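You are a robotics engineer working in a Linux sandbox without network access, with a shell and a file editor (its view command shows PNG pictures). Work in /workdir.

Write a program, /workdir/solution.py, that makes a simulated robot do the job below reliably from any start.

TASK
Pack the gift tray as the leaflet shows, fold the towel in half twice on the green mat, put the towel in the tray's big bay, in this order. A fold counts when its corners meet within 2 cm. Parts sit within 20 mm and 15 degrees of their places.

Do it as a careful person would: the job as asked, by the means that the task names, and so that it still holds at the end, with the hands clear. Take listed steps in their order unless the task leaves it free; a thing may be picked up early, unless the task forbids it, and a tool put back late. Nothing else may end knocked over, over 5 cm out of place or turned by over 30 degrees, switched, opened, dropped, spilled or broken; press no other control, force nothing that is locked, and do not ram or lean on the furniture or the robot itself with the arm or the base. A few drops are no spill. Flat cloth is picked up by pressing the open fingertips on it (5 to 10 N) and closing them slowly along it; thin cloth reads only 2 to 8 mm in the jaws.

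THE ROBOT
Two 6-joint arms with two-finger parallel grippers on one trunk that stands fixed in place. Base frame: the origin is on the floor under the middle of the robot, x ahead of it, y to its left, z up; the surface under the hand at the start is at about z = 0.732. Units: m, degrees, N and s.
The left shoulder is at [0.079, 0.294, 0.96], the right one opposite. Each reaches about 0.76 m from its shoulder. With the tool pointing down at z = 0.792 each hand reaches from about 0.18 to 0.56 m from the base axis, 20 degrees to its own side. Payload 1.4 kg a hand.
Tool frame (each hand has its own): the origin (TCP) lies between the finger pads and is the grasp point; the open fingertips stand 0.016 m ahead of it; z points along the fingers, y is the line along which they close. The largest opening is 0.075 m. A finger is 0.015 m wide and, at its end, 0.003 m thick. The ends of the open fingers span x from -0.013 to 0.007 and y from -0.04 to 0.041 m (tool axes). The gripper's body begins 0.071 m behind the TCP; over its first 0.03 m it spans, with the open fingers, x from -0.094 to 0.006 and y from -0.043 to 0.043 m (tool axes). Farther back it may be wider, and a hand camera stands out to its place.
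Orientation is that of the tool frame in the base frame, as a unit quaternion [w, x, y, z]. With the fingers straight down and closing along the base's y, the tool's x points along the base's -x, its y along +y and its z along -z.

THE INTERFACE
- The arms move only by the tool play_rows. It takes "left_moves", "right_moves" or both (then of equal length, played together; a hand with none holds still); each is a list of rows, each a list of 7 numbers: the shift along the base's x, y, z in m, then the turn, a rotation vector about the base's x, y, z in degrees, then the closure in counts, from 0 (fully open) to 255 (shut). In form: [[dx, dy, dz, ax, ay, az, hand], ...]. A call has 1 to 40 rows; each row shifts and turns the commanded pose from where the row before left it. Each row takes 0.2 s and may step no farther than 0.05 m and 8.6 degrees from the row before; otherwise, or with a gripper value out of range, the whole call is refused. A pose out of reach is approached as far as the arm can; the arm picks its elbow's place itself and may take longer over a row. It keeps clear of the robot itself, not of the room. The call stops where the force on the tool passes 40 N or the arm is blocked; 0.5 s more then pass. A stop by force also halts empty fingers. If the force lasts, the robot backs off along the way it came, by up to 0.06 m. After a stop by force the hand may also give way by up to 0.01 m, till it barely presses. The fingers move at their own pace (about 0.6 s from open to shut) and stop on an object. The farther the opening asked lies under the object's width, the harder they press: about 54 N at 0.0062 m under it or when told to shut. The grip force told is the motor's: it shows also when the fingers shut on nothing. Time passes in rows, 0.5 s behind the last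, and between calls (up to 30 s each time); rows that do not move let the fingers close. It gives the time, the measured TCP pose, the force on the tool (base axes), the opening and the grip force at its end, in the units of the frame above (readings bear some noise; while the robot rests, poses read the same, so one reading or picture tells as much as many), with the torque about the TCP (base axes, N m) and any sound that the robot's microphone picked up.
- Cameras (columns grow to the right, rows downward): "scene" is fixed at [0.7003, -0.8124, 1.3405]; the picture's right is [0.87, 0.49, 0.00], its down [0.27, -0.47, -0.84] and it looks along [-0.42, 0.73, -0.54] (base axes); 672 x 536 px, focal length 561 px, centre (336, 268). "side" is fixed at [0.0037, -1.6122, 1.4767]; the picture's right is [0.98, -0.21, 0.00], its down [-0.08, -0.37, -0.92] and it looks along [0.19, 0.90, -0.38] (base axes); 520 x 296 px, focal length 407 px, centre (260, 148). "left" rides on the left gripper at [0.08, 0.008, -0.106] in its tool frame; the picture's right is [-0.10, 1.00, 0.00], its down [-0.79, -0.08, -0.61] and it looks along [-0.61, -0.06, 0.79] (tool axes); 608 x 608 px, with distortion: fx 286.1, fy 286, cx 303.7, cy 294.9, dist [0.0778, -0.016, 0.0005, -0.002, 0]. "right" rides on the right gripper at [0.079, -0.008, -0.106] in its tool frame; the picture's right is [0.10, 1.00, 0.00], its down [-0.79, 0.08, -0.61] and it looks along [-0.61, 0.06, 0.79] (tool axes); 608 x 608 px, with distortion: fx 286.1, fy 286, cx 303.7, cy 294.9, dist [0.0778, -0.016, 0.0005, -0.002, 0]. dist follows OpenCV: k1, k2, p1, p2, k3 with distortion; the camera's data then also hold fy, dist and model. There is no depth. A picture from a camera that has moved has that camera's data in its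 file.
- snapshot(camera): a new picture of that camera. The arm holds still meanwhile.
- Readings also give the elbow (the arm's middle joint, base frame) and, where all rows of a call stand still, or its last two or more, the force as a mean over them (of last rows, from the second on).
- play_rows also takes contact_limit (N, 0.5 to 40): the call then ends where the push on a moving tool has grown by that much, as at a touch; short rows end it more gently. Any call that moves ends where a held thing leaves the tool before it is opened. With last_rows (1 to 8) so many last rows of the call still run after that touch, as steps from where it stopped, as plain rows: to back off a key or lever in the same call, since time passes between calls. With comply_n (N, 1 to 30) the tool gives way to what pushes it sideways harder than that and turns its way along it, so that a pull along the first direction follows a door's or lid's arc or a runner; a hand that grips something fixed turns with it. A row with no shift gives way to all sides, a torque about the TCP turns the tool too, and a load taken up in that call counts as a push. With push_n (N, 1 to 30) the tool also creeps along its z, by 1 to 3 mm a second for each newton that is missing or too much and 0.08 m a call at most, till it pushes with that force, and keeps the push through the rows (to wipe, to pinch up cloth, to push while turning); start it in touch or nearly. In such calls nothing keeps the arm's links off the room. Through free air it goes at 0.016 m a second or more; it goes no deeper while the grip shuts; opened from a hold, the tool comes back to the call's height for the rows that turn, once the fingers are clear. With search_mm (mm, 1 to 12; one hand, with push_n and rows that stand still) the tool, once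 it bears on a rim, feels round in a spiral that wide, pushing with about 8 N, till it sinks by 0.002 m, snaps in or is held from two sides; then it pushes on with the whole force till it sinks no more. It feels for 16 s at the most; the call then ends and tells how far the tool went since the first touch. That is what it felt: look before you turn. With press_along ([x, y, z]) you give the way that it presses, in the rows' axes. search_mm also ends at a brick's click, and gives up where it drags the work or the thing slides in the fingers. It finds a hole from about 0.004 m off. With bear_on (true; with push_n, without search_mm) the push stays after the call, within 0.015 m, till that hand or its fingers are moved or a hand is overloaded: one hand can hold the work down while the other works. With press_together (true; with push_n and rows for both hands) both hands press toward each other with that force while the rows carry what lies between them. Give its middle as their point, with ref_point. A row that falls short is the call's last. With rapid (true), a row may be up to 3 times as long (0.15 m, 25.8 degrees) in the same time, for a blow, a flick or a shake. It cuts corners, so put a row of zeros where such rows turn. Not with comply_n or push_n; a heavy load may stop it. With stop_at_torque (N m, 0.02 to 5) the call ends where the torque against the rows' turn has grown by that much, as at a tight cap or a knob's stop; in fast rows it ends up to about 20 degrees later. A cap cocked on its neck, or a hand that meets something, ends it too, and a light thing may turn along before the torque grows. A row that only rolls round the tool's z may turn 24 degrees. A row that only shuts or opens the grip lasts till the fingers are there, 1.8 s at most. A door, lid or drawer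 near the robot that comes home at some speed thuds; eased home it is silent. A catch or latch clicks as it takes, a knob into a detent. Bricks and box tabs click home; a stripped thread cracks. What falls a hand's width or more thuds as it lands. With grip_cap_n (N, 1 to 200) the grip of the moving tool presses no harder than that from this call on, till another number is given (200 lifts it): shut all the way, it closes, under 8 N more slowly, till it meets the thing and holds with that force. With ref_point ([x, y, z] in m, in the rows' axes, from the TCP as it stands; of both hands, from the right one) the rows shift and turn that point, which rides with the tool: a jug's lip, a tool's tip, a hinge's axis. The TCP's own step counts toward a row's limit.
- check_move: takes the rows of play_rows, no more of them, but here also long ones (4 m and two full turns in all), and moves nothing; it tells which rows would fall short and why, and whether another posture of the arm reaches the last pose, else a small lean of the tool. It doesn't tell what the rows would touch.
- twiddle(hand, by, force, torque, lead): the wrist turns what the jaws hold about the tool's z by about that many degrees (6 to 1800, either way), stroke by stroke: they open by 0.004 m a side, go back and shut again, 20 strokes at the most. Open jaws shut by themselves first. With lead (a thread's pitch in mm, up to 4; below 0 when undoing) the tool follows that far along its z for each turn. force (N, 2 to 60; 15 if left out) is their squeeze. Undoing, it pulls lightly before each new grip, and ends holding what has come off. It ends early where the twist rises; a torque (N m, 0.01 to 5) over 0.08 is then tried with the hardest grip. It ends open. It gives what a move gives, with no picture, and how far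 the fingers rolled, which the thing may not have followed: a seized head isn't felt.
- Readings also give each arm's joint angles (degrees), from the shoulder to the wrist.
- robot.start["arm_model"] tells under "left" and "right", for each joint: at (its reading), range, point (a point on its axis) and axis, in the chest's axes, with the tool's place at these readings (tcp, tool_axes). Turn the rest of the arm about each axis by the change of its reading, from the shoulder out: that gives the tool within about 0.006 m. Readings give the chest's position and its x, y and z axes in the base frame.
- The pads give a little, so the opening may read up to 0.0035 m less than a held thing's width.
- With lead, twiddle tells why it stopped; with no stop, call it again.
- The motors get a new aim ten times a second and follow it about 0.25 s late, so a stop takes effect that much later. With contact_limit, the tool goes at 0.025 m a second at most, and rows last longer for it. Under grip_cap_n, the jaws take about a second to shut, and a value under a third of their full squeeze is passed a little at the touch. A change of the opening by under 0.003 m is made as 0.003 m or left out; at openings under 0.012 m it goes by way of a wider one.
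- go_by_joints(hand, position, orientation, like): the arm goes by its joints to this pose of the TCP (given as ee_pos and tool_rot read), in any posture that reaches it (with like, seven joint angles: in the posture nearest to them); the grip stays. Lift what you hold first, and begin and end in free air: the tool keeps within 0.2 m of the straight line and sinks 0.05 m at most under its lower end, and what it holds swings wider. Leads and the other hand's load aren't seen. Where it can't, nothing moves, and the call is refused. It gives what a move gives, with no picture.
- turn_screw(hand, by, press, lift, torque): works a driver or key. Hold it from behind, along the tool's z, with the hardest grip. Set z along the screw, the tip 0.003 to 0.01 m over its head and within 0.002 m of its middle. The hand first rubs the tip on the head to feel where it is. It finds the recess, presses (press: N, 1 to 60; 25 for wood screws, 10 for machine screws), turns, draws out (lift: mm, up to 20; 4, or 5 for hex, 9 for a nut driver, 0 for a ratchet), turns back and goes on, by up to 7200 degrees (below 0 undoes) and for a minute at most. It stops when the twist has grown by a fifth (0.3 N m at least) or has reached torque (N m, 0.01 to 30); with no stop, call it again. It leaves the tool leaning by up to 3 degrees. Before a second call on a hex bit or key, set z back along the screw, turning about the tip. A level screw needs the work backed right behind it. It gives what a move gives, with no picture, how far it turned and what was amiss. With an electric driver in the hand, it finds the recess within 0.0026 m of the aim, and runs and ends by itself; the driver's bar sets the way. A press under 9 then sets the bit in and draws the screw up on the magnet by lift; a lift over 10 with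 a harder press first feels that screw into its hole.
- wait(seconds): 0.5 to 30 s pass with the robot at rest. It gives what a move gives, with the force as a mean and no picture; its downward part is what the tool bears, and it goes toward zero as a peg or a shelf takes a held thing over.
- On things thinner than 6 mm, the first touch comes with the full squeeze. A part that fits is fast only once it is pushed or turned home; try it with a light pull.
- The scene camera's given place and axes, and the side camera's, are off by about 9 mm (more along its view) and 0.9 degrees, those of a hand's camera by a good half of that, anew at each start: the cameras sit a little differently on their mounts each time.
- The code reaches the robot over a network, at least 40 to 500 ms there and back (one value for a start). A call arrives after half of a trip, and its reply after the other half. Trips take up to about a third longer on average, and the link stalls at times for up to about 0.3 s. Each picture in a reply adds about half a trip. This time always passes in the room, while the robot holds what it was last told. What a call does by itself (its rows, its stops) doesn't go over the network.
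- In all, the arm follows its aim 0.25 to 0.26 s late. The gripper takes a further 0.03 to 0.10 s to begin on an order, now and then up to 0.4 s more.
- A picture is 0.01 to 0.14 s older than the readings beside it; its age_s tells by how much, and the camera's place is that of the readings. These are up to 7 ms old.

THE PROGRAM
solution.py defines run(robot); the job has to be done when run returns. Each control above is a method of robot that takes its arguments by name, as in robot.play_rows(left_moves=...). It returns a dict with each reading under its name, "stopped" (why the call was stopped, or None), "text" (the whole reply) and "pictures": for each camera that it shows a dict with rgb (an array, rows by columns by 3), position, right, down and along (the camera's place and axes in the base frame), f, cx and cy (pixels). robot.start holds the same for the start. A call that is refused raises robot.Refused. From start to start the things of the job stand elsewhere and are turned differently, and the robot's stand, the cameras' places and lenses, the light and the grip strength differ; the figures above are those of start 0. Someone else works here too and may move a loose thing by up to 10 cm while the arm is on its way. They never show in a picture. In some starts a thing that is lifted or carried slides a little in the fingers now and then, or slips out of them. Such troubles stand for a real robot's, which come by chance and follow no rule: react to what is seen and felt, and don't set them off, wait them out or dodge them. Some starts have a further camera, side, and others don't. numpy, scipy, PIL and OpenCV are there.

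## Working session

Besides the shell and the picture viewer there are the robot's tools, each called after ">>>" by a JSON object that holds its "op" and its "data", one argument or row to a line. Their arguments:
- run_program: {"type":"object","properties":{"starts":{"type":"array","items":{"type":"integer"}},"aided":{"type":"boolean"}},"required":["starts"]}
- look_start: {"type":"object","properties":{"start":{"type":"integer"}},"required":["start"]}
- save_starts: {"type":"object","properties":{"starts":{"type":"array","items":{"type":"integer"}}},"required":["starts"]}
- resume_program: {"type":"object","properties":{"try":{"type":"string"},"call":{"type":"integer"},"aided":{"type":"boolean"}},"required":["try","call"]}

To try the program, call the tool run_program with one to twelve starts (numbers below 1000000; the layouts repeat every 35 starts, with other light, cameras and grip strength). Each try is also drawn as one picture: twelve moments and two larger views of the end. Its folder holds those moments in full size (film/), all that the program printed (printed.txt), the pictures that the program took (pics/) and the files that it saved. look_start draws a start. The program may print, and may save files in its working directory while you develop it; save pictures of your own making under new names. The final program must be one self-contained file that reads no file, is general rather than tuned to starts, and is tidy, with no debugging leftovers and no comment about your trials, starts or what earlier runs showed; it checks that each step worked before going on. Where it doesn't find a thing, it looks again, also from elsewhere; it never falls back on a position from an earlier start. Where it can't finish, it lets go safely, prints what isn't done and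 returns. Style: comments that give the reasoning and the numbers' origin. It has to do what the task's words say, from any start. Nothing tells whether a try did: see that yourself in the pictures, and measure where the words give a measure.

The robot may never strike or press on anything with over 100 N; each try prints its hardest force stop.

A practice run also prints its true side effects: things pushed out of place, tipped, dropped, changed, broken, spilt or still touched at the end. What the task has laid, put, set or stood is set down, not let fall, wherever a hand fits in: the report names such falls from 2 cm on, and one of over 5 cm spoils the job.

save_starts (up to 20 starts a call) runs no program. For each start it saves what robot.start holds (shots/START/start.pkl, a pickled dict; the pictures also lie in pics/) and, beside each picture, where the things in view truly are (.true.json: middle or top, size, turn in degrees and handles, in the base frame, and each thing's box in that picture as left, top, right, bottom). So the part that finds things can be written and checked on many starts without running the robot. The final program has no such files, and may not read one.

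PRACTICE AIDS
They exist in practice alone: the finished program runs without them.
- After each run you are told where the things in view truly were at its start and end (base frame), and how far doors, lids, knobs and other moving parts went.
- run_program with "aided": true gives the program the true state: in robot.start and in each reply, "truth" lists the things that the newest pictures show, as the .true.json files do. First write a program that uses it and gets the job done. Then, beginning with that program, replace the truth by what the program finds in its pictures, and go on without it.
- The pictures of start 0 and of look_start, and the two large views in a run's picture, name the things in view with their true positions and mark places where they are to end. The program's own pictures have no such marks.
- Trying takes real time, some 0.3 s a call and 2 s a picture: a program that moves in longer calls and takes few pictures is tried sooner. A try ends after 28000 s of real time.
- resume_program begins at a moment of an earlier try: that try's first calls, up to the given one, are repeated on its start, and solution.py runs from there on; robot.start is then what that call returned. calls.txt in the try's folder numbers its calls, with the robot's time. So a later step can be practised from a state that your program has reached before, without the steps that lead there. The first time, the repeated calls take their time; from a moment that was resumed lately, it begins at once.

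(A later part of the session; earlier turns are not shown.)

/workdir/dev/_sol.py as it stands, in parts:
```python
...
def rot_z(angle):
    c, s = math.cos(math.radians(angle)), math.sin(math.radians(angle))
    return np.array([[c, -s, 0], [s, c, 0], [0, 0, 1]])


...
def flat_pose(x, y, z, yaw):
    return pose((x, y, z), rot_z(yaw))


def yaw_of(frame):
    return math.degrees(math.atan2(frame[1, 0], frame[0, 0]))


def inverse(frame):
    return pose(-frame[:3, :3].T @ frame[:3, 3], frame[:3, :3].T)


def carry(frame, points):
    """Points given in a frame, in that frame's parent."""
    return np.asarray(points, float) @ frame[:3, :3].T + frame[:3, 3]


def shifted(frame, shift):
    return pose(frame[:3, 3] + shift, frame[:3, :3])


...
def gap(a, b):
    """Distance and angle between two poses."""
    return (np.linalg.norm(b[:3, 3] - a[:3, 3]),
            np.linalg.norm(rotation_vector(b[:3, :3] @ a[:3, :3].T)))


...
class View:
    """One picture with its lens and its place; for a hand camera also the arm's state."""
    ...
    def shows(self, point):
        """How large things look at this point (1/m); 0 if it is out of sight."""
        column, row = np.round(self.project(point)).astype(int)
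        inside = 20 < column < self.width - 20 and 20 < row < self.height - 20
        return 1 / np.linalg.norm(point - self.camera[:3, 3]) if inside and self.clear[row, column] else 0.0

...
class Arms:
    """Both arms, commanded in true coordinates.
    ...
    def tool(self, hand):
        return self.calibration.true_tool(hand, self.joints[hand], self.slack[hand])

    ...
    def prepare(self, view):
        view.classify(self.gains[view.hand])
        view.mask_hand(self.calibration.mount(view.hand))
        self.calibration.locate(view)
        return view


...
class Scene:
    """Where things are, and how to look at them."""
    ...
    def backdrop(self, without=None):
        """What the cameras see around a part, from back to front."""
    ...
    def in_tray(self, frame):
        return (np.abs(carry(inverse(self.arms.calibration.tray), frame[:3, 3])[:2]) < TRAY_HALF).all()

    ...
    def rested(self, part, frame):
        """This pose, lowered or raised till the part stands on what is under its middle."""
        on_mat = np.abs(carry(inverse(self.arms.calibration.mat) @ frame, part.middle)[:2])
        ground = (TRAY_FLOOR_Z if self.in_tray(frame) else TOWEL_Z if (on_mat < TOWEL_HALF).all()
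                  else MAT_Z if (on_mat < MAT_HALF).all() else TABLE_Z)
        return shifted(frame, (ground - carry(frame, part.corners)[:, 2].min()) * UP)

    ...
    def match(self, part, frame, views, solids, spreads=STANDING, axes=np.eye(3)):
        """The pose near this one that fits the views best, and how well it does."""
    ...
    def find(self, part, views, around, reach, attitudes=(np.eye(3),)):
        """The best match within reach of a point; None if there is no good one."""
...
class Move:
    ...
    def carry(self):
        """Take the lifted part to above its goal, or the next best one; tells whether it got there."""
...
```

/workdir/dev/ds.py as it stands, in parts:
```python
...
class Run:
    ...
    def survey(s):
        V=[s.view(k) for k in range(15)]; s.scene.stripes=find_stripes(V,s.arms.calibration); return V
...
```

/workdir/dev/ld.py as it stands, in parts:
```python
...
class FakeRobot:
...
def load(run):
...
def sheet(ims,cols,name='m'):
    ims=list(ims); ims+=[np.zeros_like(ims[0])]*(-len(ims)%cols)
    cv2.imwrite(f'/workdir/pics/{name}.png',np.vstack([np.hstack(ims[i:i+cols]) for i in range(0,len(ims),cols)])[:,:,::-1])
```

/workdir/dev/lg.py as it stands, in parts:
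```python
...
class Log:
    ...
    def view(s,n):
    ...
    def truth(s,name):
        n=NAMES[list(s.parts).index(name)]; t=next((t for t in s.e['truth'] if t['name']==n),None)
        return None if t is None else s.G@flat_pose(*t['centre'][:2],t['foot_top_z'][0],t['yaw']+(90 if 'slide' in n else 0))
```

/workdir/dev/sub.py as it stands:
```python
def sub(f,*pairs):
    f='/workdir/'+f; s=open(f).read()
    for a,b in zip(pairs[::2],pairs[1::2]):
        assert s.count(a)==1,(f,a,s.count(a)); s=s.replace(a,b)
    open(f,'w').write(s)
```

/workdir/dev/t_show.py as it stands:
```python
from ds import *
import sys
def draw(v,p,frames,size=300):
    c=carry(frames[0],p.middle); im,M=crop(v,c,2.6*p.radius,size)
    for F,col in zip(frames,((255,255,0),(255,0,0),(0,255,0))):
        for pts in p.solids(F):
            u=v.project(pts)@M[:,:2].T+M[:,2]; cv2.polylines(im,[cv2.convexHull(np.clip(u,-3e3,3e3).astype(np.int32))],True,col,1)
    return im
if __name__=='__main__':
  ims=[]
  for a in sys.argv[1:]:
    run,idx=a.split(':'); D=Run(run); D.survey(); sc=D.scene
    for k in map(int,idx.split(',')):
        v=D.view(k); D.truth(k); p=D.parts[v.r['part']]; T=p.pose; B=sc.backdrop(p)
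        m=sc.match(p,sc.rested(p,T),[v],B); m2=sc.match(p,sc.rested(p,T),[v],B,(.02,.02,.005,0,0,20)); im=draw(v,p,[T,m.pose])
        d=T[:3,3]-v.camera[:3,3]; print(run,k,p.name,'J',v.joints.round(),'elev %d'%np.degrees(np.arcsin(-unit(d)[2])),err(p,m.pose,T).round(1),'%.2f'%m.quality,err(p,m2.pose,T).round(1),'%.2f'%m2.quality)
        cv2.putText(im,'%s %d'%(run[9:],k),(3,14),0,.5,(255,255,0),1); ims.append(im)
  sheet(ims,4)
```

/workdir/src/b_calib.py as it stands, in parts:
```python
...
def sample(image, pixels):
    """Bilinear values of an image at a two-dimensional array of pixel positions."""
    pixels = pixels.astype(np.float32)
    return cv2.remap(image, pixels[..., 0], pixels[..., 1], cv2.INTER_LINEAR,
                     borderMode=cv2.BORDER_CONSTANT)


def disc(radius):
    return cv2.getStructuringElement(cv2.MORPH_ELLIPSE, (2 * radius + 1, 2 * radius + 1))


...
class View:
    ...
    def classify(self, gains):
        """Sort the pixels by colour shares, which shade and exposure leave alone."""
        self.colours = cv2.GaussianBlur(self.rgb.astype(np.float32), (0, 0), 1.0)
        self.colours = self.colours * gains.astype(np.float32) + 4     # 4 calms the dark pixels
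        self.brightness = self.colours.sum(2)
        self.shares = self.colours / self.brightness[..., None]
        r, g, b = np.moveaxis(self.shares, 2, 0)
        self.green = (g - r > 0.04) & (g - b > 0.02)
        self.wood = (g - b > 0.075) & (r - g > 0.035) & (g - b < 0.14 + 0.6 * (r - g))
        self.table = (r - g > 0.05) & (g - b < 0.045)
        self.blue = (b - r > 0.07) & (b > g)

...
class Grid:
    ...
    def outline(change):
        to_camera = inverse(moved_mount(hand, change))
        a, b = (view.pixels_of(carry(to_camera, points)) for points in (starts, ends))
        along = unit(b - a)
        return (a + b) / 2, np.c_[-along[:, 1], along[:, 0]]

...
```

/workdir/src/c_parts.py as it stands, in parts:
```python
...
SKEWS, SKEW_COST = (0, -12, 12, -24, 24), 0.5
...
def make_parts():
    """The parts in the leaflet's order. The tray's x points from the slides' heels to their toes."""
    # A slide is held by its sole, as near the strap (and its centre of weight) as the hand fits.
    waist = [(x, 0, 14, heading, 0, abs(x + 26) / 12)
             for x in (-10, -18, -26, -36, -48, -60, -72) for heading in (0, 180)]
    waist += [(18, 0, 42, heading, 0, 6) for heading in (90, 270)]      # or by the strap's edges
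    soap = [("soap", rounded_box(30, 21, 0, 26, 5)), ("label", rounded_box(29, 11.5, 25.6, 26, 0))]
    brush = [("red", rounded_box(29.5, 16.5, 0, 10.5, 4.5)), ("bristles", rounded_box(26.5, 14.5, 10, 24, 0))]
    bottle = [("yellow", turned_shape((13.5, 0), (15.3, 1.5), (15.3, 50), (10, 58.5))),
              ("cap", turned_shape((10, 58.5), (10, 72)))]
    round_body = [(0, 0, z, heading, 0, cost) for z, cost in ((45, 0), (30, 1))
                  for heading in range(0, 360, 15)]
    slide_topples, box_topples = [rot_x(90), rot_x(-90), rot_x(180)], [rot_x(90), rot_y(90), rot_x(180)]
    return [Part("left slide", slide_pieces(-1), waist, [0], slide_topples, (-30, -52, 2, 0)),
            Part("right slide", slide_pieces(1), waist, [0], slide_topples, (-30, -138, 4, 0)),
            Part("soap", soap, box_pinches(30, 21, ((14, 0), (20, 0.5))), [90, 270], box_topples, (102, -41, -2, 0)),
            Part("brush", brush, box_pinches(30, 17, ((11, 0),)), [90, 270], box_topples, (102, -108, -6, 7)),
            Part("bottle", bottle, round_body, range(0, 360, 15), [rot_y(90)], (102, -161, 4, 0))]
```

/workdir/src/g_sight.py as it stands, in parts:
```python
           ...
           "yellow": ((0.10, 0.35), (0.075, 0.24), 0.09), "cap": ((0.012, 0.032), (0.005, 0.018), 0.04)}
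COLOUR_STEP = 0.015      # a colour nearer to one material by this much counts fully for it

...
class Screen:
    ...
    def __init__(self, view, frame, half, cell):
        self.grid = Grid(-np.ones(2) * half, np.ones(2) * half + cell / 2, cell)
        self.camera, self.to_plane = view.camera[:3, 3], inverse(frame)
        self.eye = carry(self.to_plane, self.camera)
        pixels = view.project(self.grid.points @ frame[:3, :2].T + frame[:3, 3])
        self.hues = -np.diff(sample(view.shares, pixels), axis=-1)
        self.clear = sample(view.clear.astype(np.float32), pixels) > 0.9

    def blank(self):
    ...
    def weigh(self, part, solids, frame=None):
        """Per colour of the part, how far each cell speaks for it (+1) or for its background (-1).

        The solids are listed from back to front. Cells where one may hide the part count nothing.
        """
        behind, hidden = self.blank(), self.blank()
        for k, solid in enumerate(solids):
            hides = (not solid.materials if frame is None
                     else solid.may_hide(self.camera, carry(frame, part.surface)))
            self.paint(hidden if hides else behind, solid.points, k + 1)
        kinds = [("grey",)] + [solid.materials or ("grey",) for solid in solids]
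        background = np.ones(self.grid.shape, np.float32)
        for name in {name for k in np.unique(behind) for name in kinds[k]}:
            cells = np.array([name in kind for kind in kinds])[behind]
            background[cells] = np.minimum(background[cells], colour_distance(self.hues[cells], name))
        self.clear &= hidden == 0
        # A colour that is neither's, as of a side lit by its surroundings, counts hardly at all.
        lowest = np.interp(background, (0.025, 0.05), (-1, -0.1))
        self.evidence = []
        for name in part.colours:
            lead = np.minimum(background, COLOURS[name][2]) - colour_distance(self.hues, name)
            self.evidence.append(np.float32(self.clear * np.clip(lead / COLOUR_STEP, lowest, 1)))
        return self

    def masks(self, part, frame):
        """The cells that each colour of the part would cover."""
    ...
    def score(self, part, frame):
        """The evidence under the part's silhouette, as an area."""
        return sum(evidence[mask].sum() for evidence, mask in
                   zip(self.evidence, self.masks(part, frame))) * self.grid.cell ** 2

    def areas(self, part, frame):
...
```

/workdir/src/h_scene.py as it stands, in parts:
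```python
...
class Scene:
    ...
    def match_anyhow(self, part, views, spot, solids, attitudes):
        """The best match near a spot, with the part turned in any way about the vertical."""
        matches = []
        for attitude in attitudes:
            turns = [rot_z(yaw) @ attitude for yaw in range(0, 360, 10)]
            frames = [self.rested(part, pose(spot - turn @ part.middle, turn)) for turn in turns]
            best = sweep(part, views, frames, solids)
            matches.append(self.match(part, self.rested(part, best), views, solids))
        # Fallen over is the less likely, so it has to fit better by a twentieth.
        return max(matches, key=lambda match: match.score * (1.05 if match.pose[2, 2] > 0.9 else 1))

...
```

View /workdir/pics/m.png

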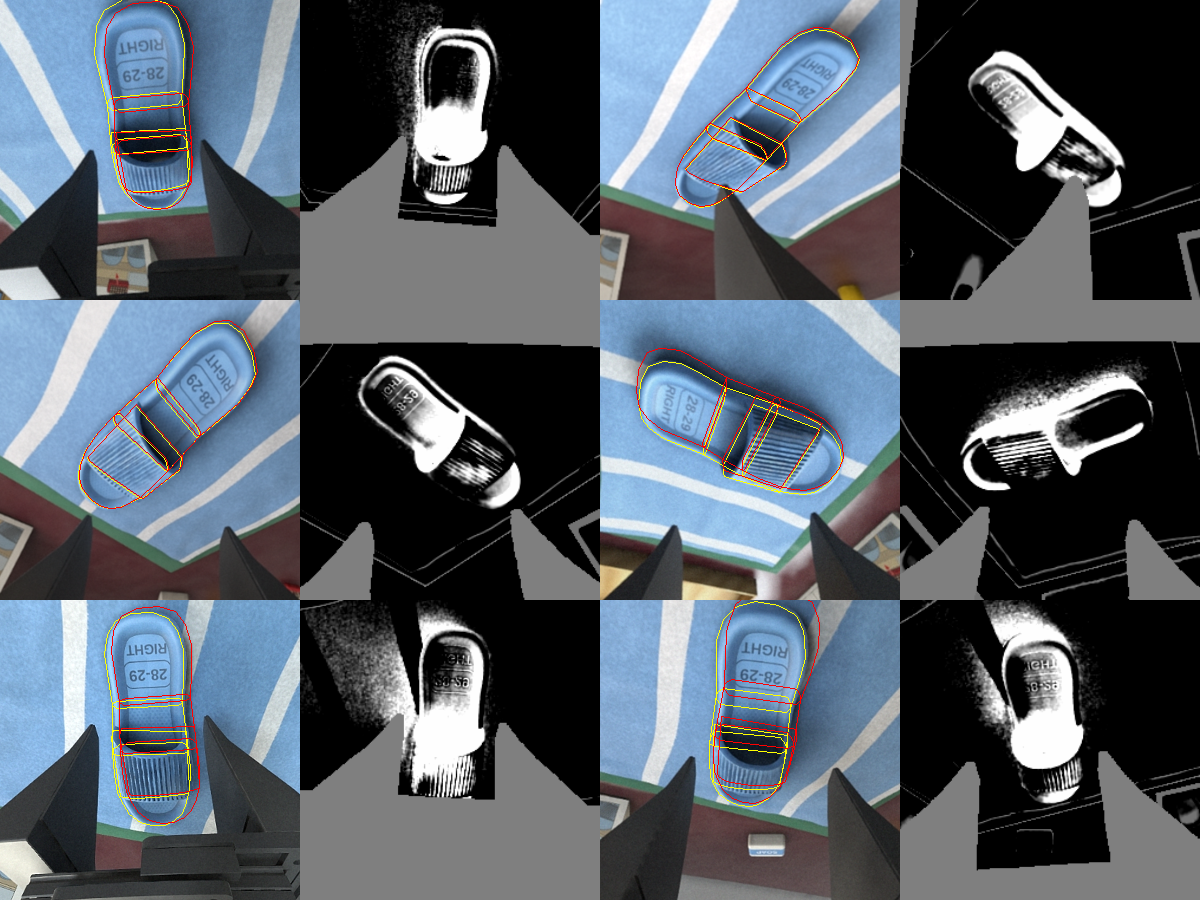

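```bash
cd /workdir/dev; cat > mk_tw.py <<'EOF'
# gather views of slides resting on / held over the towel
from lg import *
import ds,glob
S=[]
for run in sorted(r.split('/')[-1] for r in glob.glob('/workdir/runs/022_*')):
    D=Log(run); seen=0
    for e in D.L[15:]:
        if 'camera' not in e: continue
        v=D.view(e['n'])
        for name in ('left slide','right slide'):
            T=D.truth(name)
            if T is None or not .7335<T[2,3]<.739 or D.sc.in_tray(T) or v.shows(carry(T,D.parts[name].middle))<3.3 or v.opening<.05: continue
            seen+=1
            if seen>14: continue
            S.append(dict(run=run,n=e['n'],name=name,T=T,pic=e['pic'],hand=v.hand,joints=v.joints,slack=v.slack,opening=v.opening,camera=v.camera,tool=v.tool,gains=D.arms.gains,state=D.arms.calibration.state.copy(),stripes=D.sc.stripes,sur=D.sc.surroundings,poses=e['poses']))
for run in ds.RUNS:
    if run=='018_start0': continue
    D=ds.Run(run); D.survey()
    for k,r in enumerate(D.R):
        if r['kind']!='rest' or 'slide' not in r['part'] or r['joints'][2]<45: continue
        T=r['P'][r['part']][0]
        if T[2,3]>.7335 and not (D.view(k) and D.scene.in_tray(T)):
            S.append(dict(run=run,n=k,name=r['part'],T=T,pic=r['pic'],hand=r['hand'],joints=r['joints'],slack=r['slack'],opening=r['opening'],camera=r['camera'],tool=r['tool'],gains=D.arms.gains,state=r['state'],stripes=D.scene.stripes,sur=D.scene.surroundings,poses={n:P[0] for n,P in r['P'].items()}))
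print(len(S)); pickle.dump(S,open('/workdir/data/slides.pk','wb'))
EOF
python3 mk_tw.py
cat > t_tw.py <<'EOF'
from ds import *
from t_show import draw
import sys,sol
S=pickle.load(open('/workdir/data/slides.pk','rb')); arms=Arms(FakeRobot(pickle.load(open('../shots/0/start.pkl','rb')))); sc=Scene(arms); parts={p.name:p for p in sc.parts}
def get(r):
    arms.gains=r['gains']; arms.calibration.state=r['state'].copy(); v=arms.prepare(View(r['pic'],r['hand'],r['joints'],r['slack'],r['opening'])); v.camera,v.tool=r['camera'],r['tool']
    sc.stripes,sc.surroundings=r['stripes'],r['sur']
    for n,P in r['poses'].items(): parts[n].pose=P
    return v,parts[r['name']],sc.rested(parts[r['name']],r['T'])
def test(S,show=0):
    rng=np.random.default_rng(0); R=[]; ims=[]
    for r in S:
        v,p,T=get(r); B=sc.backdrop(p); F=T@flat_pose(*rng.normal(0,.003,2),0,rng.normal(0,3)); m=sc.match(p,F,[v],B); e=(inverse(T)@m.pose)
        a=rng.uniform(0,6.28); W=shifted(T@flat_pose(0,0,0,rng.normal(0,15)),rng.uniform(.03,.1)*np.array([np.cos(a),np.sin(a),0])); w=sc.match(p,W,[v],B)
        R.append([*e[:2,3]*1e3,yaw_of(e),m.quality,w.quality if gap(w.pose,W)[0]<.015 and gap(w.pose,T)[0]>.015 and w.seen>.4 else -1]); ims.append(draw(v,p,[T,m.pose]))
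    R=np.array(R); d=np.hypot(R[:,0],R[:,1]); print('mean',R[:,:3].mean(0).round(1),'sd',R[:,:3].std(0).round(1),'d90 %.1f max %.1f'%(np.percentile(d,90),d.max()),'q',np.percentile(R[:,3],[0,5,20,50]).round(2),'false',np.sort(R[:,4])[-4:].round(2),flush=True)
    if show: sheet([ims[k] for k in np.argsort(-d)[:12]],4)
    return R
if __name__=='__main__': test(S[::2],1)
EOF
time python3 t_tw.py
```

```text
103
mean [0.  1.2 0.4] sd [7.4 3.7 4.7] d90 6.9 max 43.3 q [-0.05 -0.01  0.32  0.56] false [-0.13 -0.1  -0.08  0.24]
real	0m9.549s
user	0m9.417s
sys	0m0.120s
```

```bash
cd /workdir/dev; python3 - <<'EOF'
from sub import sub
sub('src/b_calib.py',
'''        self.shares = self.colours / self.brightness[..., None]
''','''        self.shares = self.colours / self.brightness[..., None]
        self.steps = np.hypot(*np.gradient(np.log(self.brightness)))      # per pixel
''')
sub('src/g_sight.py',
'''        self.clear = sample(view.clear.astype(np.float32), pixels) > 0.9
''','''        self.steps = sample(view.steps, pixels)
        self.clear = sample(view.clear.astype(np.float32), pixels) > 0.9
''',
'''        self.evidence = []
''','''        # Lit from above, foam has the towel's blue. There, it is told by the edge along its outline.
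        alike = np.array([part.soft and "cloth" in kind for kind in kinds])[behind] & (self.hues[..., 1] < PP[4])
        lowest[alike] = PP[0]
        self.edges = self.clear * alike * (np.clip(self.steps / PP[1], 0, 1) - PP[2]) * PP[3] / self.grid.cell
        self.evidence = []
''',
'''        return sum(evidence[mask].sum() for evidence, mask in
                   zip(self.evidence, self.masks(part, frame))) * self.grid.cell ** 2
''','''        masks = self.masks(part, frame)
        total = sum(evidence[mask].sum() for evidence, mask in zip(self.evidence, masks))
        if part.soft:
            total += self.edges[cv2.morphologyEx(np.uint8(masks[0]), cv2.MORPH_GRADIENT, disc(1)) > 0].sum() / 2
        return total * self.grid.cell ** 2
''',
'COLOUR_STEP = 0.015 ','PP=[-.3,.05,.3,.02,-.03]\nCOLOUR_STEP = 0.015 ')
EOF
cat > t_tw2.py <<'EOF'
from t_tw import *
for P in eval(sys.argv[1]): sol.PP[:]=P; print(P,end=' '); test(S[::2],1)
EOF
python3 t_tw2.py "[[-.3,.05,.3,.02,-.03],[-.3,.1,.2,.02,-.03],[-.3,.025,.5,.02,-.03],[-.6,.05,.3,.04,-.03]]" & python3 t_tw2.py "[[-.3,.05,.3,.01,-.03],[-.1,.05,.3,.02,-.03],[-.3,.05,.3,.04,-.03],[-.3,.1,.2,.04,-.03]]"; wait
```

```text
[-0.3, 0.05, 0.3, 0.02, -0.03] mean [0.8 1.8 0.1] sd [3.1 1.7 1.3] d90 4.5 max 18.4 q [0.49 0.6  0.79 0.93] false [0.23 0.27 0.35 0.4 ]
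[-0.3, 0.05, 0.3, 0.01, -0.03] mean [ 0.2  1.7 -0. ] sd [1.9 1.7 1.3] d90 4.8 max 8.5 q [0.34 0.42 0.63 0.78] false [-1.   -1.   -1.    0.18]
[-0.1, 0.05, 0.3, 0.02, -0.03] mean [0.8 1.8 0.2] sd [3.2 1.8 1.6] d90 4.6 max 18.4 q [0.44 0.69 0.84 0.97] false [-0.28  0.33  0.38  0.5 ]
[-0.3, 0.1, 0.2, 0.02, -0.03] mean [0.5 1.6 0.3] sd [2.2 1.9 1. ] d90 4.6 max 14.0 q [0.39 0.51 0.7  0.83] false [-1.   -1.   -1.    0.18]
[-0.3, 0.05, 0.3, 0.04, -0.03] mean [1.7 2.  0.3] sd [3.7 2.  1.5] d90 7.1 max 18.4 q [0.49 0.89 1.12 1.25] false [-0.51  0.23  0.39  0.45]
[-0.3, 0.025, 0.5, 0.02, -0.03] mean [0.2 1.8 0. ] sd [2.2 1.5 1.4] d90 4.8 max 5.8 q [0.47 0.55 0.75 0.93] false [-1.   -0.5   0.21  0.34]
[-0.3, 0.1, 0.2, 0.04, -0.03] mean [0.9 1.8 0.3] sd [2.7 2.  0.9] d90 5.4 max 15.9 q [0.59 0.68 0.94 1.06] false [-1.    0.27  0.3   0.41]
[-0.6, 0.05, 0.3, 0.04, -0.03] mean [1.6 2.  0.3] sd [3.7 2.  1.6] d90 7.1 max 18.4 q [0.35 0.79 1.06 1.21] false [-0.14  0.01  0.24  0.27]
```

```bash
cd /workdir/dev; sed -i 's/test(S\[::2\],1)/test(S,1)/' t_tw2.py; python3 t_tw2.py "[[-.3,.02,.5,.015,-.03],[-.4,.025,.5,.02,-.03],[-.4,.015,.6,.025,-.03],[-.3,.025,.6,.02,-.03]]" & python3 t_tw2.py "[[-.2,.025,.5,.015,-.03],[-.3,.025,.5,.01,-.03],[-.3,.025,.7,.03,-.03],[-.3,.025,.5,.02,-.03]]"; wait
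```

```text
[-0.2, 0.025, 0.5, 0.015, -0.03] mean [-0.2  1.8  0.2] sd [2.1 1.7 1.3] d90 4.8 max 5.8 q [0.45 0.57 0.69 0.84] false [-1.   -1.   -1.   -0.19]
[-0.3, 0.02, 0.5, 0.015, -0.03] mean [-0.3  1.6  0.2] sd [2.4 1.6 1.2] d90 4.9 max 6.1 q [0.42 0.53 0.68 0.84] false [-1.   -1.   -1.   -0.21]
[-0.4, 0.025, 0.5, 0.02, -0.03] mean [-0.   1.8  0.2] sd [2.2 1.7 1.3] d90 4.9 max 6.2 q [0.43 0.56 0.71 0.88] false [-1.   -0.33  0.24  0.55]
[-0.3, 0.025, 0.5, 0.01, -0.03] mean [-0.3  1.5  0.2] sd [2.5 1.7 1.1] d90 5.0 max 11.2 q [0.33 0.44 0.6  0.76] false [-1. -1. -1. -1.]
[-0.3, 0.025, 0.7, 0.03, -0.03] mean [0.  1.7 0.2] sd [2.3 1.8 1.4] d90 5.0 max 6.9 q [0.41 0.57 0.69 0.84] false [0.34 0.47 0.63 0.86]
[-0.4, 0.015, 0.6, 0.025, -0.03] mean [-0.2  1.5  0.2] sd [2.6 1.7 1.4] d90 5.0 max 6.0 q [0.47 0.57 0.75 0.93] false [-1.   -0.54 -0.34  0.59]
[-0.3, 0.025, 0.5, 0.02, -0.03] mean [-0.1  1.8  0.2] sd [2.2 1.7 1.3] d90 4.9 max 6.2 q [0.47 0.6  0.74 0.9 ] false [-1.   -1.    0.28  0.57]
[-0.3, 0.025, 0.6, 0.02, -0.03] mean [-0.1  1.7  0.2] sd [2.1 1.9 1.4] d90 4.9 max 5.8 q [0.4  0.54 0.67 0.83] false [-1.   -1.    0.22  0.65]
```

View /workdir/pics/m.png

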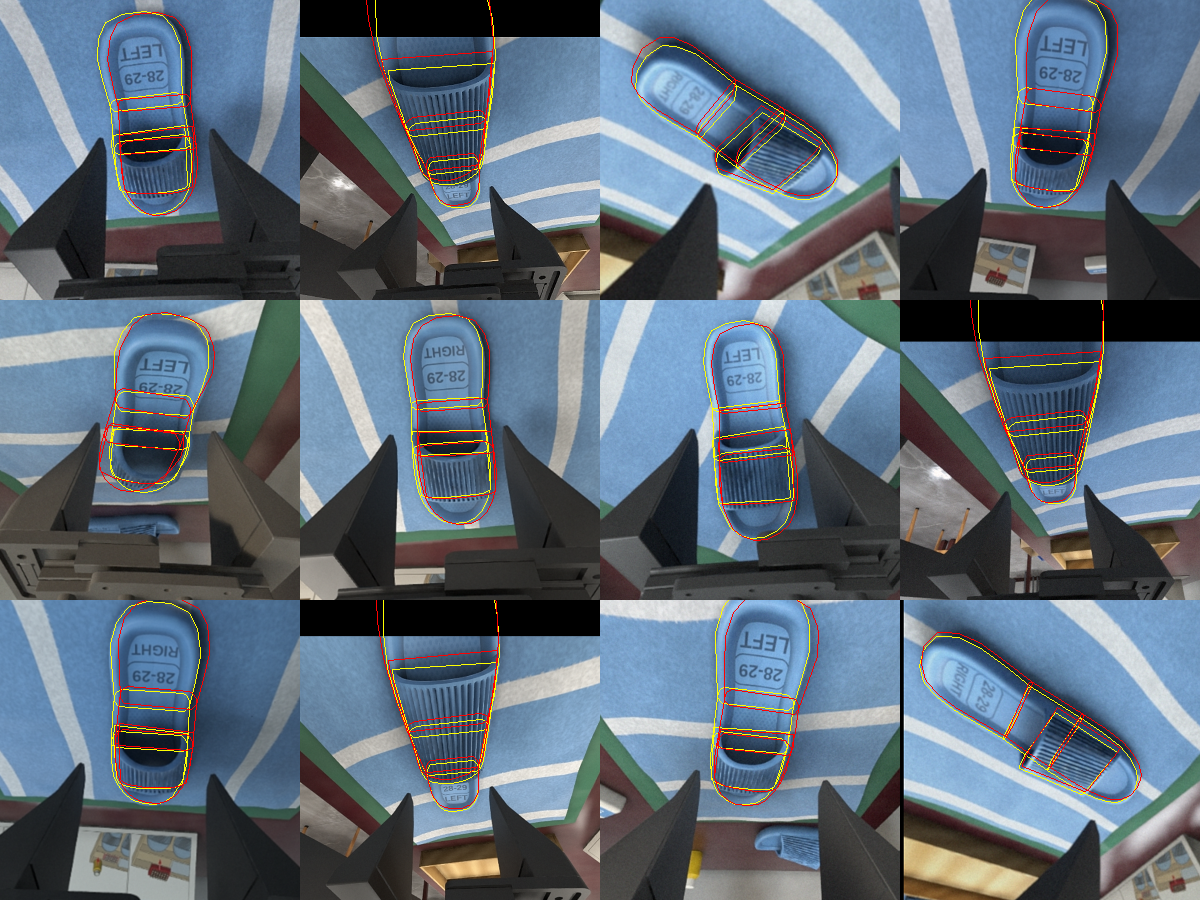

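```bash
cd /workdir/dev; python3 - <<'EOF'
from sub import sub
sub('src/b_calib.py',
'''        self.steps = np.hypot(*np.gradient(np.log(self.brightness)))      # per pixel
''','''        slopes = np.hypot(*np.gradient(np.log(self.brightness)))
        self.steps = slopes - PP[5] * cv2.GaussianBlur(slopes, (0, 0), PP[6])      # sharp edges, not those of shadows
''')
EOF
python3 t_tw2.py "[[-.25,.01,.2,.015,-.03,1,3],[-.25,.01,.2,.03,-.03,1,3],[-.25,.005,.3,.02,-.03,1,2],[-.25,.015,.3,.02,-.03,.7,3]]" & python3 t_tw2.py "[[-.25,.02,.2,.03,-.03,1,4],[-.25,.005,.2,.02,-.03,1,4],[-.25,.01,.4,.03,-.03,.8,2]]"; wait
```

```text
[-0.25, 0.02, 0.2, 0.03, -0.03, 1, 4] mean [1.  1.4 0.3] sd [3.4 2.4 1.9] d90 7.2 max 14.1 q [0.51 0.53 0.67 0.91] false [0.1  0.22 0.26 0.49]
[-0.25, 0.01, 0.2, 0.015, -0.03, 1, 3] mean [0.8 1.3 0.3] sd [2.6 2.1 1.4] d90 5.7 max 15.6 q [0.41 0.45 0.61 0.79] false [0.09 0.2  0.24 0.51]
[-0.25, 0.01, 0.2, 0.03, -0.03, 1, 3] mean [1.3 1.6 0.2] sd [3.  2.5 1.6] d90 6.6 max 13.6 q [0.56 0.62 0.74 0.96] false [0.32 0.56 0.61 0.71]
[-0.25, 0.005, 0.2, 0.02, -0.03, 1, 4] mean [0.8 1.7 0.2] sd [3.  2.5 1.6] d90 6.6 max 14.1 q [0.47 0.55 0.7  0.88] false [-0.09  0.19  0.28  0.3 ]
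[-0.25, 0.01, 0.4, 0.03, -0.03, 0.8, 2] mean [ 1.   2.1 -0.1] sd [3.2 2.5 1.7] d90 6.4 max 18.6 q [0.43 0.57 0.73 0.9 ] false [0.39 0.44 0.47 0.61]
[-0.25, 0.005, 0.3, 0.02, -0.03, 1, 2] mean [0.6 1.7 0.2] sd [3.2 2.3 1.8] d90 6.3 max 14.6 q [0.41 0.48 0.59 0.79] false [0.13 0.18 0.24 0.4 ]
[-0.25, 0.015, 0.3, 0.02, -0.03, 0.7, 3] mean [0.7 1.9 0.1] sd [2.7 2.2 1.5] d90 5.9 max 14.1 q [0.41 0.6  0.73 0.87] false [0.24 0.25 0.27 0.39]
```

```bash
cd /workdir/dev; python3 - <<'EOF'
from sub import sub
sub('src/b_calib.py',
'''        slopes = np.hypot(*np.gradient(np.log(self.brightness)))
        self.steps = slopes - PP[5] * cv2.GaussianBlur(slopes, (0, 0), PP[6])      # sharp edges, not those of shadows
''','''        self.steps = np.hypot(*np.gradient(np.log(self.brightness)))      # per pixel
''')
sub('src/g_sight.py','PP=[-.3,.05,.3,.02,-.03]\n','',
'''        # Lit from above, foam has the towel's blue. There, it is told by the edge along its outline.
''','''        # Lit from above, foam has the towel's blue. There a slide is told by its outline: a step in
        # brightness of 2.5 % a pixel counts as much as a strip of its colour 7.5 mm wide.
''','< PP[4])','< -0.03)','= PP[0]','= -0.25','(np.clip(self.steps / PP[1], 0, 1) - PP[2]) * PP[3] / self.grid.cell','(np.minimum(self.steps / 0.025, 1) - 0.5) * 0.015 / self.grid.cell')
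EOF
cat > t_tw3.py <<'EOF'
from t_tw import *
rng=np.random.default_rng(1)
for r in S[int(sys.argv[1])::2]:
    v,p,T=get(r)
    if v.opening<.07 or v.tool[2,3]<.83: continue
    t=time.time(); m=sc.find(p,[v],T[:3,3]+rng.normal(0,.04,3),.16,[np.eye(3)]+p.topples)
    print(r['run'],r['n'],m and (err(p,m.pose,T).round(),round(m.quality,2),round(m.seen,2)),'%.1f'%(time.time()-t))
EOF
python3 t_tw3.py 0 > /tmp/a.txt & python3 t_tw3.py 1 > /tmp/b.txt; wait; cat /tmp/a.txt /tmp/b.txt | sed 's/np.float..//g; s/array//'
```

```text
022_start0 104 (([-1.,  3.,  0.,  1.,  0.]), (0.87), (1.0)) 0.4
022_start0 109 (([-1.,  1.,  0., -0.,  0.]), (1.11), (0.71)) 0.3
022_start0 165 (([-3.,  2.,  0.,  1.,  0.]), (0.84), (1.0)) 0.4
022_start10 162 (([ 1.,  5.,  0., -0.,  0.]), (0.55), (1.0)) 0.4
022_start10 166 (([-1.,  5.,  0.,  1.,  0.]), (0.59), (1.0)) 0.4
022_start10 176 (([-1.,  4.,  0., -0.,  0.]), (0.54), (1.0)) 0.3
022_start10 182 (([-3., -1.,  0.,  0.,  0.]), (0.43), (1.0)) 0.3
022_start10 190 (([-2., -1.,  0.,  1.,  0.]), (0.44), (1.0)) 0.3
022_start13 170 (([ 1., -1.,  0.,  1.,  0.]), (1.0), (1.0)) 0.4
022_start18 120 (([ -4.,   1.,   0., 177.,   0.]), (0.86), (1.0)) 0.3
022_start34 120 (([-5., -1.,  0., -1.,  0.]), (0.64), (0.98)) 0.3
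022_start34 125 (([-4.,  3.,  0., -1.,  0.]), (0.81), (1.0)) 0.4
022_start7 62 (([0., 4., 0., 1., 0.]), (1.09), (1.0)) 0.4
020_start1 21 (([  2.,   6.,   0., 180.,   0.]), (0.85), (1.0)) 0.3
020_start11 21 (([0., 2., 0., 1., 0.]), (1.1), (1.0)) 0.4
020_start2 21 (([0., 2., 0., 2., 0.]), (0.86), (1.0)) 0.3
020_start4 21 (([-1., -0.,  0.,  2.,  0.]), (1.05), (1.0)) 0.3
020_start5 21 (([-0.,  0.,  0.,  1.,  0.]), (1.06), (1.0)) 0.3
020_start7 21 (([0., 1., 0., 0., 0.]), (1.09), (1.0)) 0.4
020_start8 21 (([-0.,  0.,  0.,  1.,  0.]), (0.97), (1.0)) 0.4
020_start9 36 (([-31.,  -3.,   7., 176.,  90.]), (0.76), (0.91)) 0.4
022_start0 106 (([-0.,  4.,  0.,  1.,  0.]), (0.83), (1.0)) 0.4
022_start0 111 (([-1., -1.,  0.,  1.,  0.]), (0.96), (1.0)) 0.4
022_start10 108 (([-4.,  2.,  0.,  0.,  0.]), (0.65), (1.0)) 0.3
022_start10 164 (([-3.,  4.,  0.,  0.,  0.]), (0.64), (1.0)) 0.4
022_start10 173 (([  2.,   1.,   0., 177.,   0.]), (0.39), (1.0)) 0.3
022_start10 179 (([-2., -0.,  0., -0.,  0.]), (0.7), (0.93)) 0.3
022_start10 185 (([-0.,  4.,  0.,  0.,  0.]), (0.56), (1.0)) 0.3
022_start10 193 (([-1.,  4.,  0.,  0.,  0.]), (0.55), (1.0)) 0.3
022_start13 118 (([-1.,  0.,  0.,  1.,  0.]), (1.0), (1.0)) 0.4
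022_start18 64 (([-1., -1.,  0.,  1.,  0.]), (1.02), (1.0)) 0.4
022_start18 71 (([-1., -1.,  0.,  1.,  0.]), (1.03), (1.0)) 0.4
022_start34 118 (([ -17.,   61.,    0., -150.,    0.]), (0.72), (0.62)) 0.3
022_start34 123 (([-2.,  1.,  0., -2.,  0.]), (0.98), (0.65)) 0.4
022_start34 176 (([-4.,  1.,  0.,  2.,  0.]), (0.68), (1.0)) 0.4
022_start7 117 (([ 2., -0.,  0., -0.,  0.]), (0.75), (1.0)) 0.4
020_start1 33 (([  1.,   1.,   0., 176.,   0.]), (0.82), (1.0)) 0.4
020_start11 33 (([-3.,  1.,  0.,  2.,  0.]), (0.97), (1.0)) 0.4
020_start2 33 (([2., 0., 0., 0., 0.]), (0.9), (1.0)) 0.4
020_start4 33 (([-0.,  4.,  0., -1.,  0.]), (0.72), (1.0)) 0.3
020_start5 33 (([-2., -1.,  0.,  1.,  0.]), (1.07), (1.0)) 0.3
020_start7 33 (([-2.,  1.,  0.,  1.,  0.]), (0.76), (1.0)) 0.4
020_start8 33 (([  1.,   1.,   0., 176.,   0.]), (0.6), (1.0)) 0.3
020_start9 48 (([   1.,   -0.,    0., -179.,    0.]), (0.64), (1.0)) 0.3
```

```bash
cd /workdir/dev; python3 - <<'EOF'
from sub import sub
sub('src/h_scene.py','''        for attitude in attitudes:
            turns = [rot_z(yaw) @ attitude for yaw in range(0, 360, 10)]
''','''        for attitude, first in itertools.product(attitudes, (0, 180)):      # heel and toe look much alike
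            turns = [rot_z(first + yaw) @ attitude for yaw in range(0, 180, 10)]
''')
sub('src/c_parts.py','''    waist = [(x, 0, 14, heading, 0, abs(x + 26) / 12)
             for x in (-10, -18, -26, -36, -48, -60, -72) for heading in (0, 180)]
    waist += [(18, 0, 42, heading, 0, 6) for heading in (90, 270)]      # or by the strap's edges
''','''    waist = [(x, 0, 14, heading, skew, abs(x + 26) / 12)
             for x in (-10, -18, -26, -36, -48, -60, -72) for heading in (0, 180) for skew in SKEWS]
''')
EOF
python3 t_tw3.py 0 > /tmp/a.txt & python3 t_tw3.py 1 > /tmp/b.txt; wait; cat /tmp/a.txt /tmp/b.txt | sed 's/np.float..//g; s/array//' | grep -E "1[0-9][0-9]\.|[ -][1-9][0-9]\.,"; sed -n '/^#196 /,/^#212 /p' ../runs/022_start7/out.txt | cut -c1-170; python3 t_plan.py 10 13 34
```

```text
020_start9 36 (([  -1.,   -0.,    0., -176.,    0.]), (0.62), (1.0)) 0.7
#196 snap left idx 45 (1.3)
RECHECK brush True (387,445,730|89 t0) err [ 0  2 -1] yaw -1 truetilt 0 q0.86 s1.00 
#197 t328.5 (532+2.9) 10  l [0.3954, 0.4392, 0.7804] [-10  29 123  16 130  74] F [-0.4, -0.2, 2.1] w 0.0529 0.0  
#198 t329.7 (535+1.4) 3  l [0.3917, 0.4384, 0.78] [-10  29 123  17 130  74] F [-0.9, -0.8, 0.8] w 0.0529 0.1  
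#199 t330.9 (537+1.5) 3  l [0.3934, 0.4393, 0.781] [-10  29 122  17 130  74] F [-0.8, 1.1, 0.6] w 0.0529 0.0  
#200 snap left idx 46 (1.3)
LOSE brush [0.387 0.445 0.742]
RECHECK brush False LOST q-1.15 s1.00 [('brush', 'q-1.15 s1.00')]
FAILED approach brush
#201 t333.3 (540+2.5) 7  l [0.3953, 0.4384, 0.8357] [-10  21 118  29 130  74] F [0.4, 0.5, -1.1] w 0.0529 0.1  
#202 t334.7 (542+1.5) 3  r [0.2781, -0.4192, 0.9705] [-28   0 106  69  90  -3] F [1.7, -0.8, 0.4] w 0.075 0.0  
#203 t336.7 (544+2.4) 7  l [0.3662, 0.3757, 0.9005] [ -8  -1 126  33 113  48] F [2.0, -0.4, -0.6] w 0.075 0.1  
#204 snap left idx 47 (1.4)
#205 t339.2 (548+2.3) 5  l [0.4332, 0.3864, 0.862] [ -8  17 114  27 112  47] F [1.9, -0.9, 1.5] w 0.075 0.1  
#206 snap left idx 48 (1.7)
#207 t344.8 (552+5.1) 23  l [0.4539, 0.3833, 0.8579] [  0  35  91  55 104 -80] F [-2.5, 0.2, -0.5] w 0.075 0.1  
#208 snap left idx 49 (1.5)
EXAMINED brush True [0.445 0.433 0.742]
SEARCHED brush (444,433,730|75 t0) err [ 0  2 -1] yaw -1 truetilt 0 2s
PLAN brush left c8.6 tilt42 pin [ 0.  0. 11.] hd0 w33 o53 goal (437,-14,736|-40 t0) 0.8s
TROUBLE the left arm finds no free way
CHECKPOINT 208
PLAN bottle left c7.8 tilt39 pin [-0.  0. 45.] hd-30 w30 o50 goal (437,-14,736|-20 t0) 0.3s
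#209 t352.1 (562+6.2) 20  l [0.679, 0.1454, 0.8528] [14 64 43 31 87 -4] F [-5.3, 1.4, -0.3] w 0.051 0.0  
#210 snap left idx 50 (1.5)
RECHECK bottle True (675,146,730|16 t0) err [0 0 0] yaw 0 truetilt 0 q0.97 s1.00 
#211 t355.1 (569+3.2) 11  l [0.6777, 0.1427, 0.8248] [14 65 47 26 88 -1] F [0.8, 0.9, 1.2] w 0.051 0.1  
#212 t357.4 (572+2.2) 8  l [0.6765, 0.1433, 0.8193] [14 65 48 25 89 -1] F [-0.8, 1.9, -0.6] w 0.051 0.1  
10 14s left sl: NONE!!! (0.286,0.369,-34) r=0.236 ik 2269 table/walls/all [578, 0, 0]
   right s: l c7.2 t12 h0 pin(-26,0,14) w62 o75 ->(0.40,-0.06,0) r c2.3 t18 h0 pin(-36,0,14) w59 o75
   soap: l c6.4 t26 h0 pin(0,0,14) w42 o62 ->(0.40,-0.06,-59) r c1.4 t18 h90 pin(0,0,20) w60 o75
   brush: l c5.1 t18 h0 pin(0,0,11) w33 o53 ->(0.40,-0.06,-59) r c1.3 t21 h90 pin(0,0,11) w59 o75
   bottle: l c5.4 t24 h-105 pin(0,0,45) w29 o49 ->(0.40,-0.06,59) r c1.3 t24 h-30 pin(0,0,45) w29 o49
13 8s left sl: NONE!!! (0.348,0.428,-171) r=0.315 ik 1113 table/walls/all [436, 0, 0]
   right s: l c6.3 t18 h180 pin(-26,0,14) w61 o75 ->(0.39,-0.01,80) r c2.1 t18 h0 pin(-36,0,14) w59 o75
   soap: l c6.9 t33 h180 pin(0,0,14) w42 o62 ->(0.45,-0.01,140) r c1.6 t18 h-90 pin(0,0,20) w60 o75
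   brush: l c6.3 t33 h0 pin(0,0,11) w33 o53 ->(0.45,-0.01,-40) r c1.4 t24 h90 pin(0,0,11) w59 o75
   bottle: l c6.5 t29 h150 pin(0,0,45) w30 o50 ->(0.45,-0.01,160) r c1.4 t26 h-120 pin(0,0,45) w30 o50
34 11s left sl: NONE!!! (0.303,0.414,-148) r=0.268 ik 1157 table/walls/all [470, 0, 0]
   right s: l c11.4 t-9 h0 pin(-26,0,14) w64 o75 ->(0.35,-0.01,0) r c2.5 t18 h0 pin(-26,0,14) w62 o75
   soap: l c5.7 t24 h0 pin(0,0,14) w42 o62 ->(0.35,-0.01,-40) r c1.2 t18 h90 pin(0,0,20) w60 o75
   brush: l c13.7 t45 h90 pin(0,-11,11) w58 o72 ->(0.35,-0.01,-140) r c1.3 t18 h180 pin(0,0,11) w33 o53
   bottle: l c4.4 t21 h30 pin(0,0,45) w29 o49 ->(0.35,-0.01,-80) r c0.7 t18 h120 pin(0,0,45) w30 o50
```

```bash
cd /workdir/dev; cat > t_tc.py <<'EOF'
import pickle,sys,numpy as np
for run in sys.argv[1:]:
    d=pickle.load(open(f'/workdir/runs/{run}/log.pkl','rb')); last=None
    for e in d['log']:
        t=next((t for t in e['truth'] if t['name']=='towel'),None)
        if t:
            c=np.array(t.get('own_corners') or t['corners'])
            if last is not None and np.abs(c-last).max()>.002: print(run,e['n'],e.get('part'),e.get('kind'),((c-last)*1e3).round().tolist())
            last=c
EOF
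python3 t_tc.py 022_start13 022_start34 022_start0 022_start18; grep PLAN ../runs/022_start13/out.txt
```

```text
022_start13 86 left slide held [[-1.0, 2.0, 0.0], [-1.0, -1.0, 0.0], [0.0, 0.0, 0.0], [0.0, 0.0, 0.0]]
022_start13 127 left slide held [[-1.0, 21.0, 0.0], [-4.0, 0.0, 0.0], [0.0, 0.0, 0.0], [0.0, 0.0, 0.0]]
022_start34 115 left slide rest [[1.0, 2.0, 0.0], [-2.0, 3.0, 0.0], [0.0, 0.0, 0.0], [0.0, 0.0, 0.0]]
PLAN left slide left c15.1 tilt39 pin [18.  0. 42.] hd-90 w61 o75 goal (440,-14,736|40 t0) 0.8s
PLAN left slide left c18.1 tilt39 pin [18.  0. 42.] hd-90 w61 o75 goal (440,-14,736|40 t0) 0.8s
PLAN left slide left c6.2 tilt18 pin [-26.   0.  14.] hd180 w61 o75 goal (380,-14,736|80 t0) 0.3s
PLAN left slide right c2.1 tilt18 pin [-36.   0.  14.] hd0 w59 o75 goal (412,-486,735|0 t0) 0.3s
PLAN right slide left c6.3 tilt18 pin [-26.   0.  14.] hd180 w61 o75 goal (380,-13,736|80 t0) 0.7s
PLAN right slide right c2.2 tilt18 pin [-36.   0.  14.] hd0 w59 o75 goal (411,-570,735|0 t0) 0.5s
PLAN right slide right c2.2 tilt18 pin [-36.   0.  14.] hd0 w59 o75 goal (411,-570,735|0 t0) 0.4s
PLAN soap left c6.8 tilt33 pin [ 0. -0. 14.] hd180 w42 o62 goal (440,-13,736|140 t0) 0.5s
PLAN soap right c1.5 tilt21 pin [ 0.  0. 20.] hd-90 w60 o75 goal (542,-478,735|90 t0) 0.5s
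PLAN brush left c6.2 tilt33 pin [ 0.  0. 11.] hd0 w33 o53 goal (440,-13,736|-40 t0) 0.6s
PLAN brush right c1.2 tilt21 pin [ 0.  0. 11.] hd90 w59 o75 goal (540,-546,735|-90 t0) 0.3s
PLAN bottle left c6.4 tilt29 pin [ 0.  0. 45.] hd0 w30 o50 goal (440,-13,736|-40 t0) 0.4s
PLAN bottle right c1.2 tilt24 pin [ 0.  0. 45.] hd75 w29 o49 goal (539,-590,735|-104 t0) 0.3s
```

```bash
cd /workdir/dev; grep -h PLAN ../runs/018_start10/out.txt | head -3; python3 - <<'EOF'
from sub import sub
sub('src/c_parts.py','''    waist = [(x, 0, 14, heading, skew, abs(x + 26) / 12)
             for x in (-10, -18, -26, -36, -48, -60, -72) for heading in (0, 180) for skew in SKEWS]
''','''    waist = [(x, 0, 14, heading, 0, abs(x + 26) / 12)
             for x in (-10, -18, -26, -36, -48, -60, -72) for heading in (0, 180)]
    waist += [(x, 0, 16, heading, skew, x / 10) for x in (74, 80) for heading in (0, 180) for skew in SKEWS]
''')
EOF
python3 t_plan.py 10 13 34 | grep "left sl"; sed -n '/^#118 /,/^#128 /p' ../runs/022_start13/out.txt | cut -c1-170; python3 - <<'EOF'
from lg import *
D=Log('022_start13'); sheet([D.view(e['n']).rgb[:500] for e in D.L if 116<e['n']<170 and e['cam']!='scene'][:6],3)
EOF
```

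```text
PLAN left slide left c10.0 tilt-3 pin [-26.   0.  14.] hd0 w63 o75 goal [ 0.392 -0.016  0.736] 0 0.8s
PLAN left slide left c10.0 tilt-3 pin [-26.   0.  14.] hd0 w63 o75 goal [ 0.392 -0.015  0.736] 0 0.9s
PLAN left slide left c9.9 tilt-3 pin [-26.   0.  14.] hd0 w63 o75 goal [ 0.392 -0.016  0.736] 0 0.7s
10 6s left sl: l c16.8 t14 h0 pin(80,0,16) w65 o75 ->(0.40,-0.01,20) r c1.9 t18 h0 pin(-36,0,14) w59 o75
13 5s left sl: NONE!!! (0.348,0.428,-171) r=0.315 ik 599 table/walls/all [184, 0, 0]
34 8s left sl: NONE!!! (0.303,0.414,-148) r=0.268 ik 555 table/walls/all [197, 0, 0]
#118 snap right idx 33 (1.3)
RECHECK left slide True (381,-12,736|81 t0) err [ 1  2 -1] yaw -0 truetilt 0 q0.77 s1.00 
#119 t188.2 (292+1.6) 8  r [0.3807, -0.0389, 0.7988] [ 39  33 105  25  80 -43] F [-0.4, 1.3, 0.9] w 0.075 0.1  
#120 t189.4 (294+1.8) 3  r [0.3812, -0.0422, 0.7946] [ 39  34 105  25  80 -43] F [-2.3, -1.3, 0.7] w 0.075 0.0  
#121 t190.6 (296+1.2) 3  r [0.3807, -0.0417, 0.7952] [ 39  34 105  25  80 -43] F [1.6, 1.8, 0.7] w 0.075 0.0  
#122 snap right idx 34 (1.3)
RECHECK left slide True (380,-11,736|81 t0) err [ 0  3 -1] yaw -0 truetilt 0 q0.68 s1.00 
#123 t192.5 (298+1.5) 6  r [0.3805, -0.041, 0.7707] [ 39  36 107  19  80 -43] F [-1.2, -0.6, 1.3] w 0.075 0.0  
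#124 t193.7 (300+1.3) 3  r [0.379, -0.042, 0.7661] [ 39  37 107  19  80 -43] F [-1.6, -0.8, 0.5] w 0.075 0.0  
#125 t195.4 (301+7.6) 2  r [0.3766, -0.0436, 0.7649] [ 39  37 107  20  80 -43] F [3.6, 2.7, -0.1] w 0.0315 58.0  
#126 t197.0 (309+3.6) 5  r [0.3756, -0.043, 0.784] [ 39  35 106  24  80 -43] F [-0.3, -0.5, -1.5] w 0.0315 57.4  
#127 snap right idx 35 (1.5)
INHAND left slide (375,-12,753|81 t1) err [-1  2 -3] yaw -1 truetilt 1 q0.64 s0.89 w 0.0315
#128 t198.8 (314+2.9) 4  r [0.3755, -0.043, 0.8034] [ 39  32 104  28  80 -43] F [-0.6, -0.3, -1.9] w 0.0315 57.4  
```

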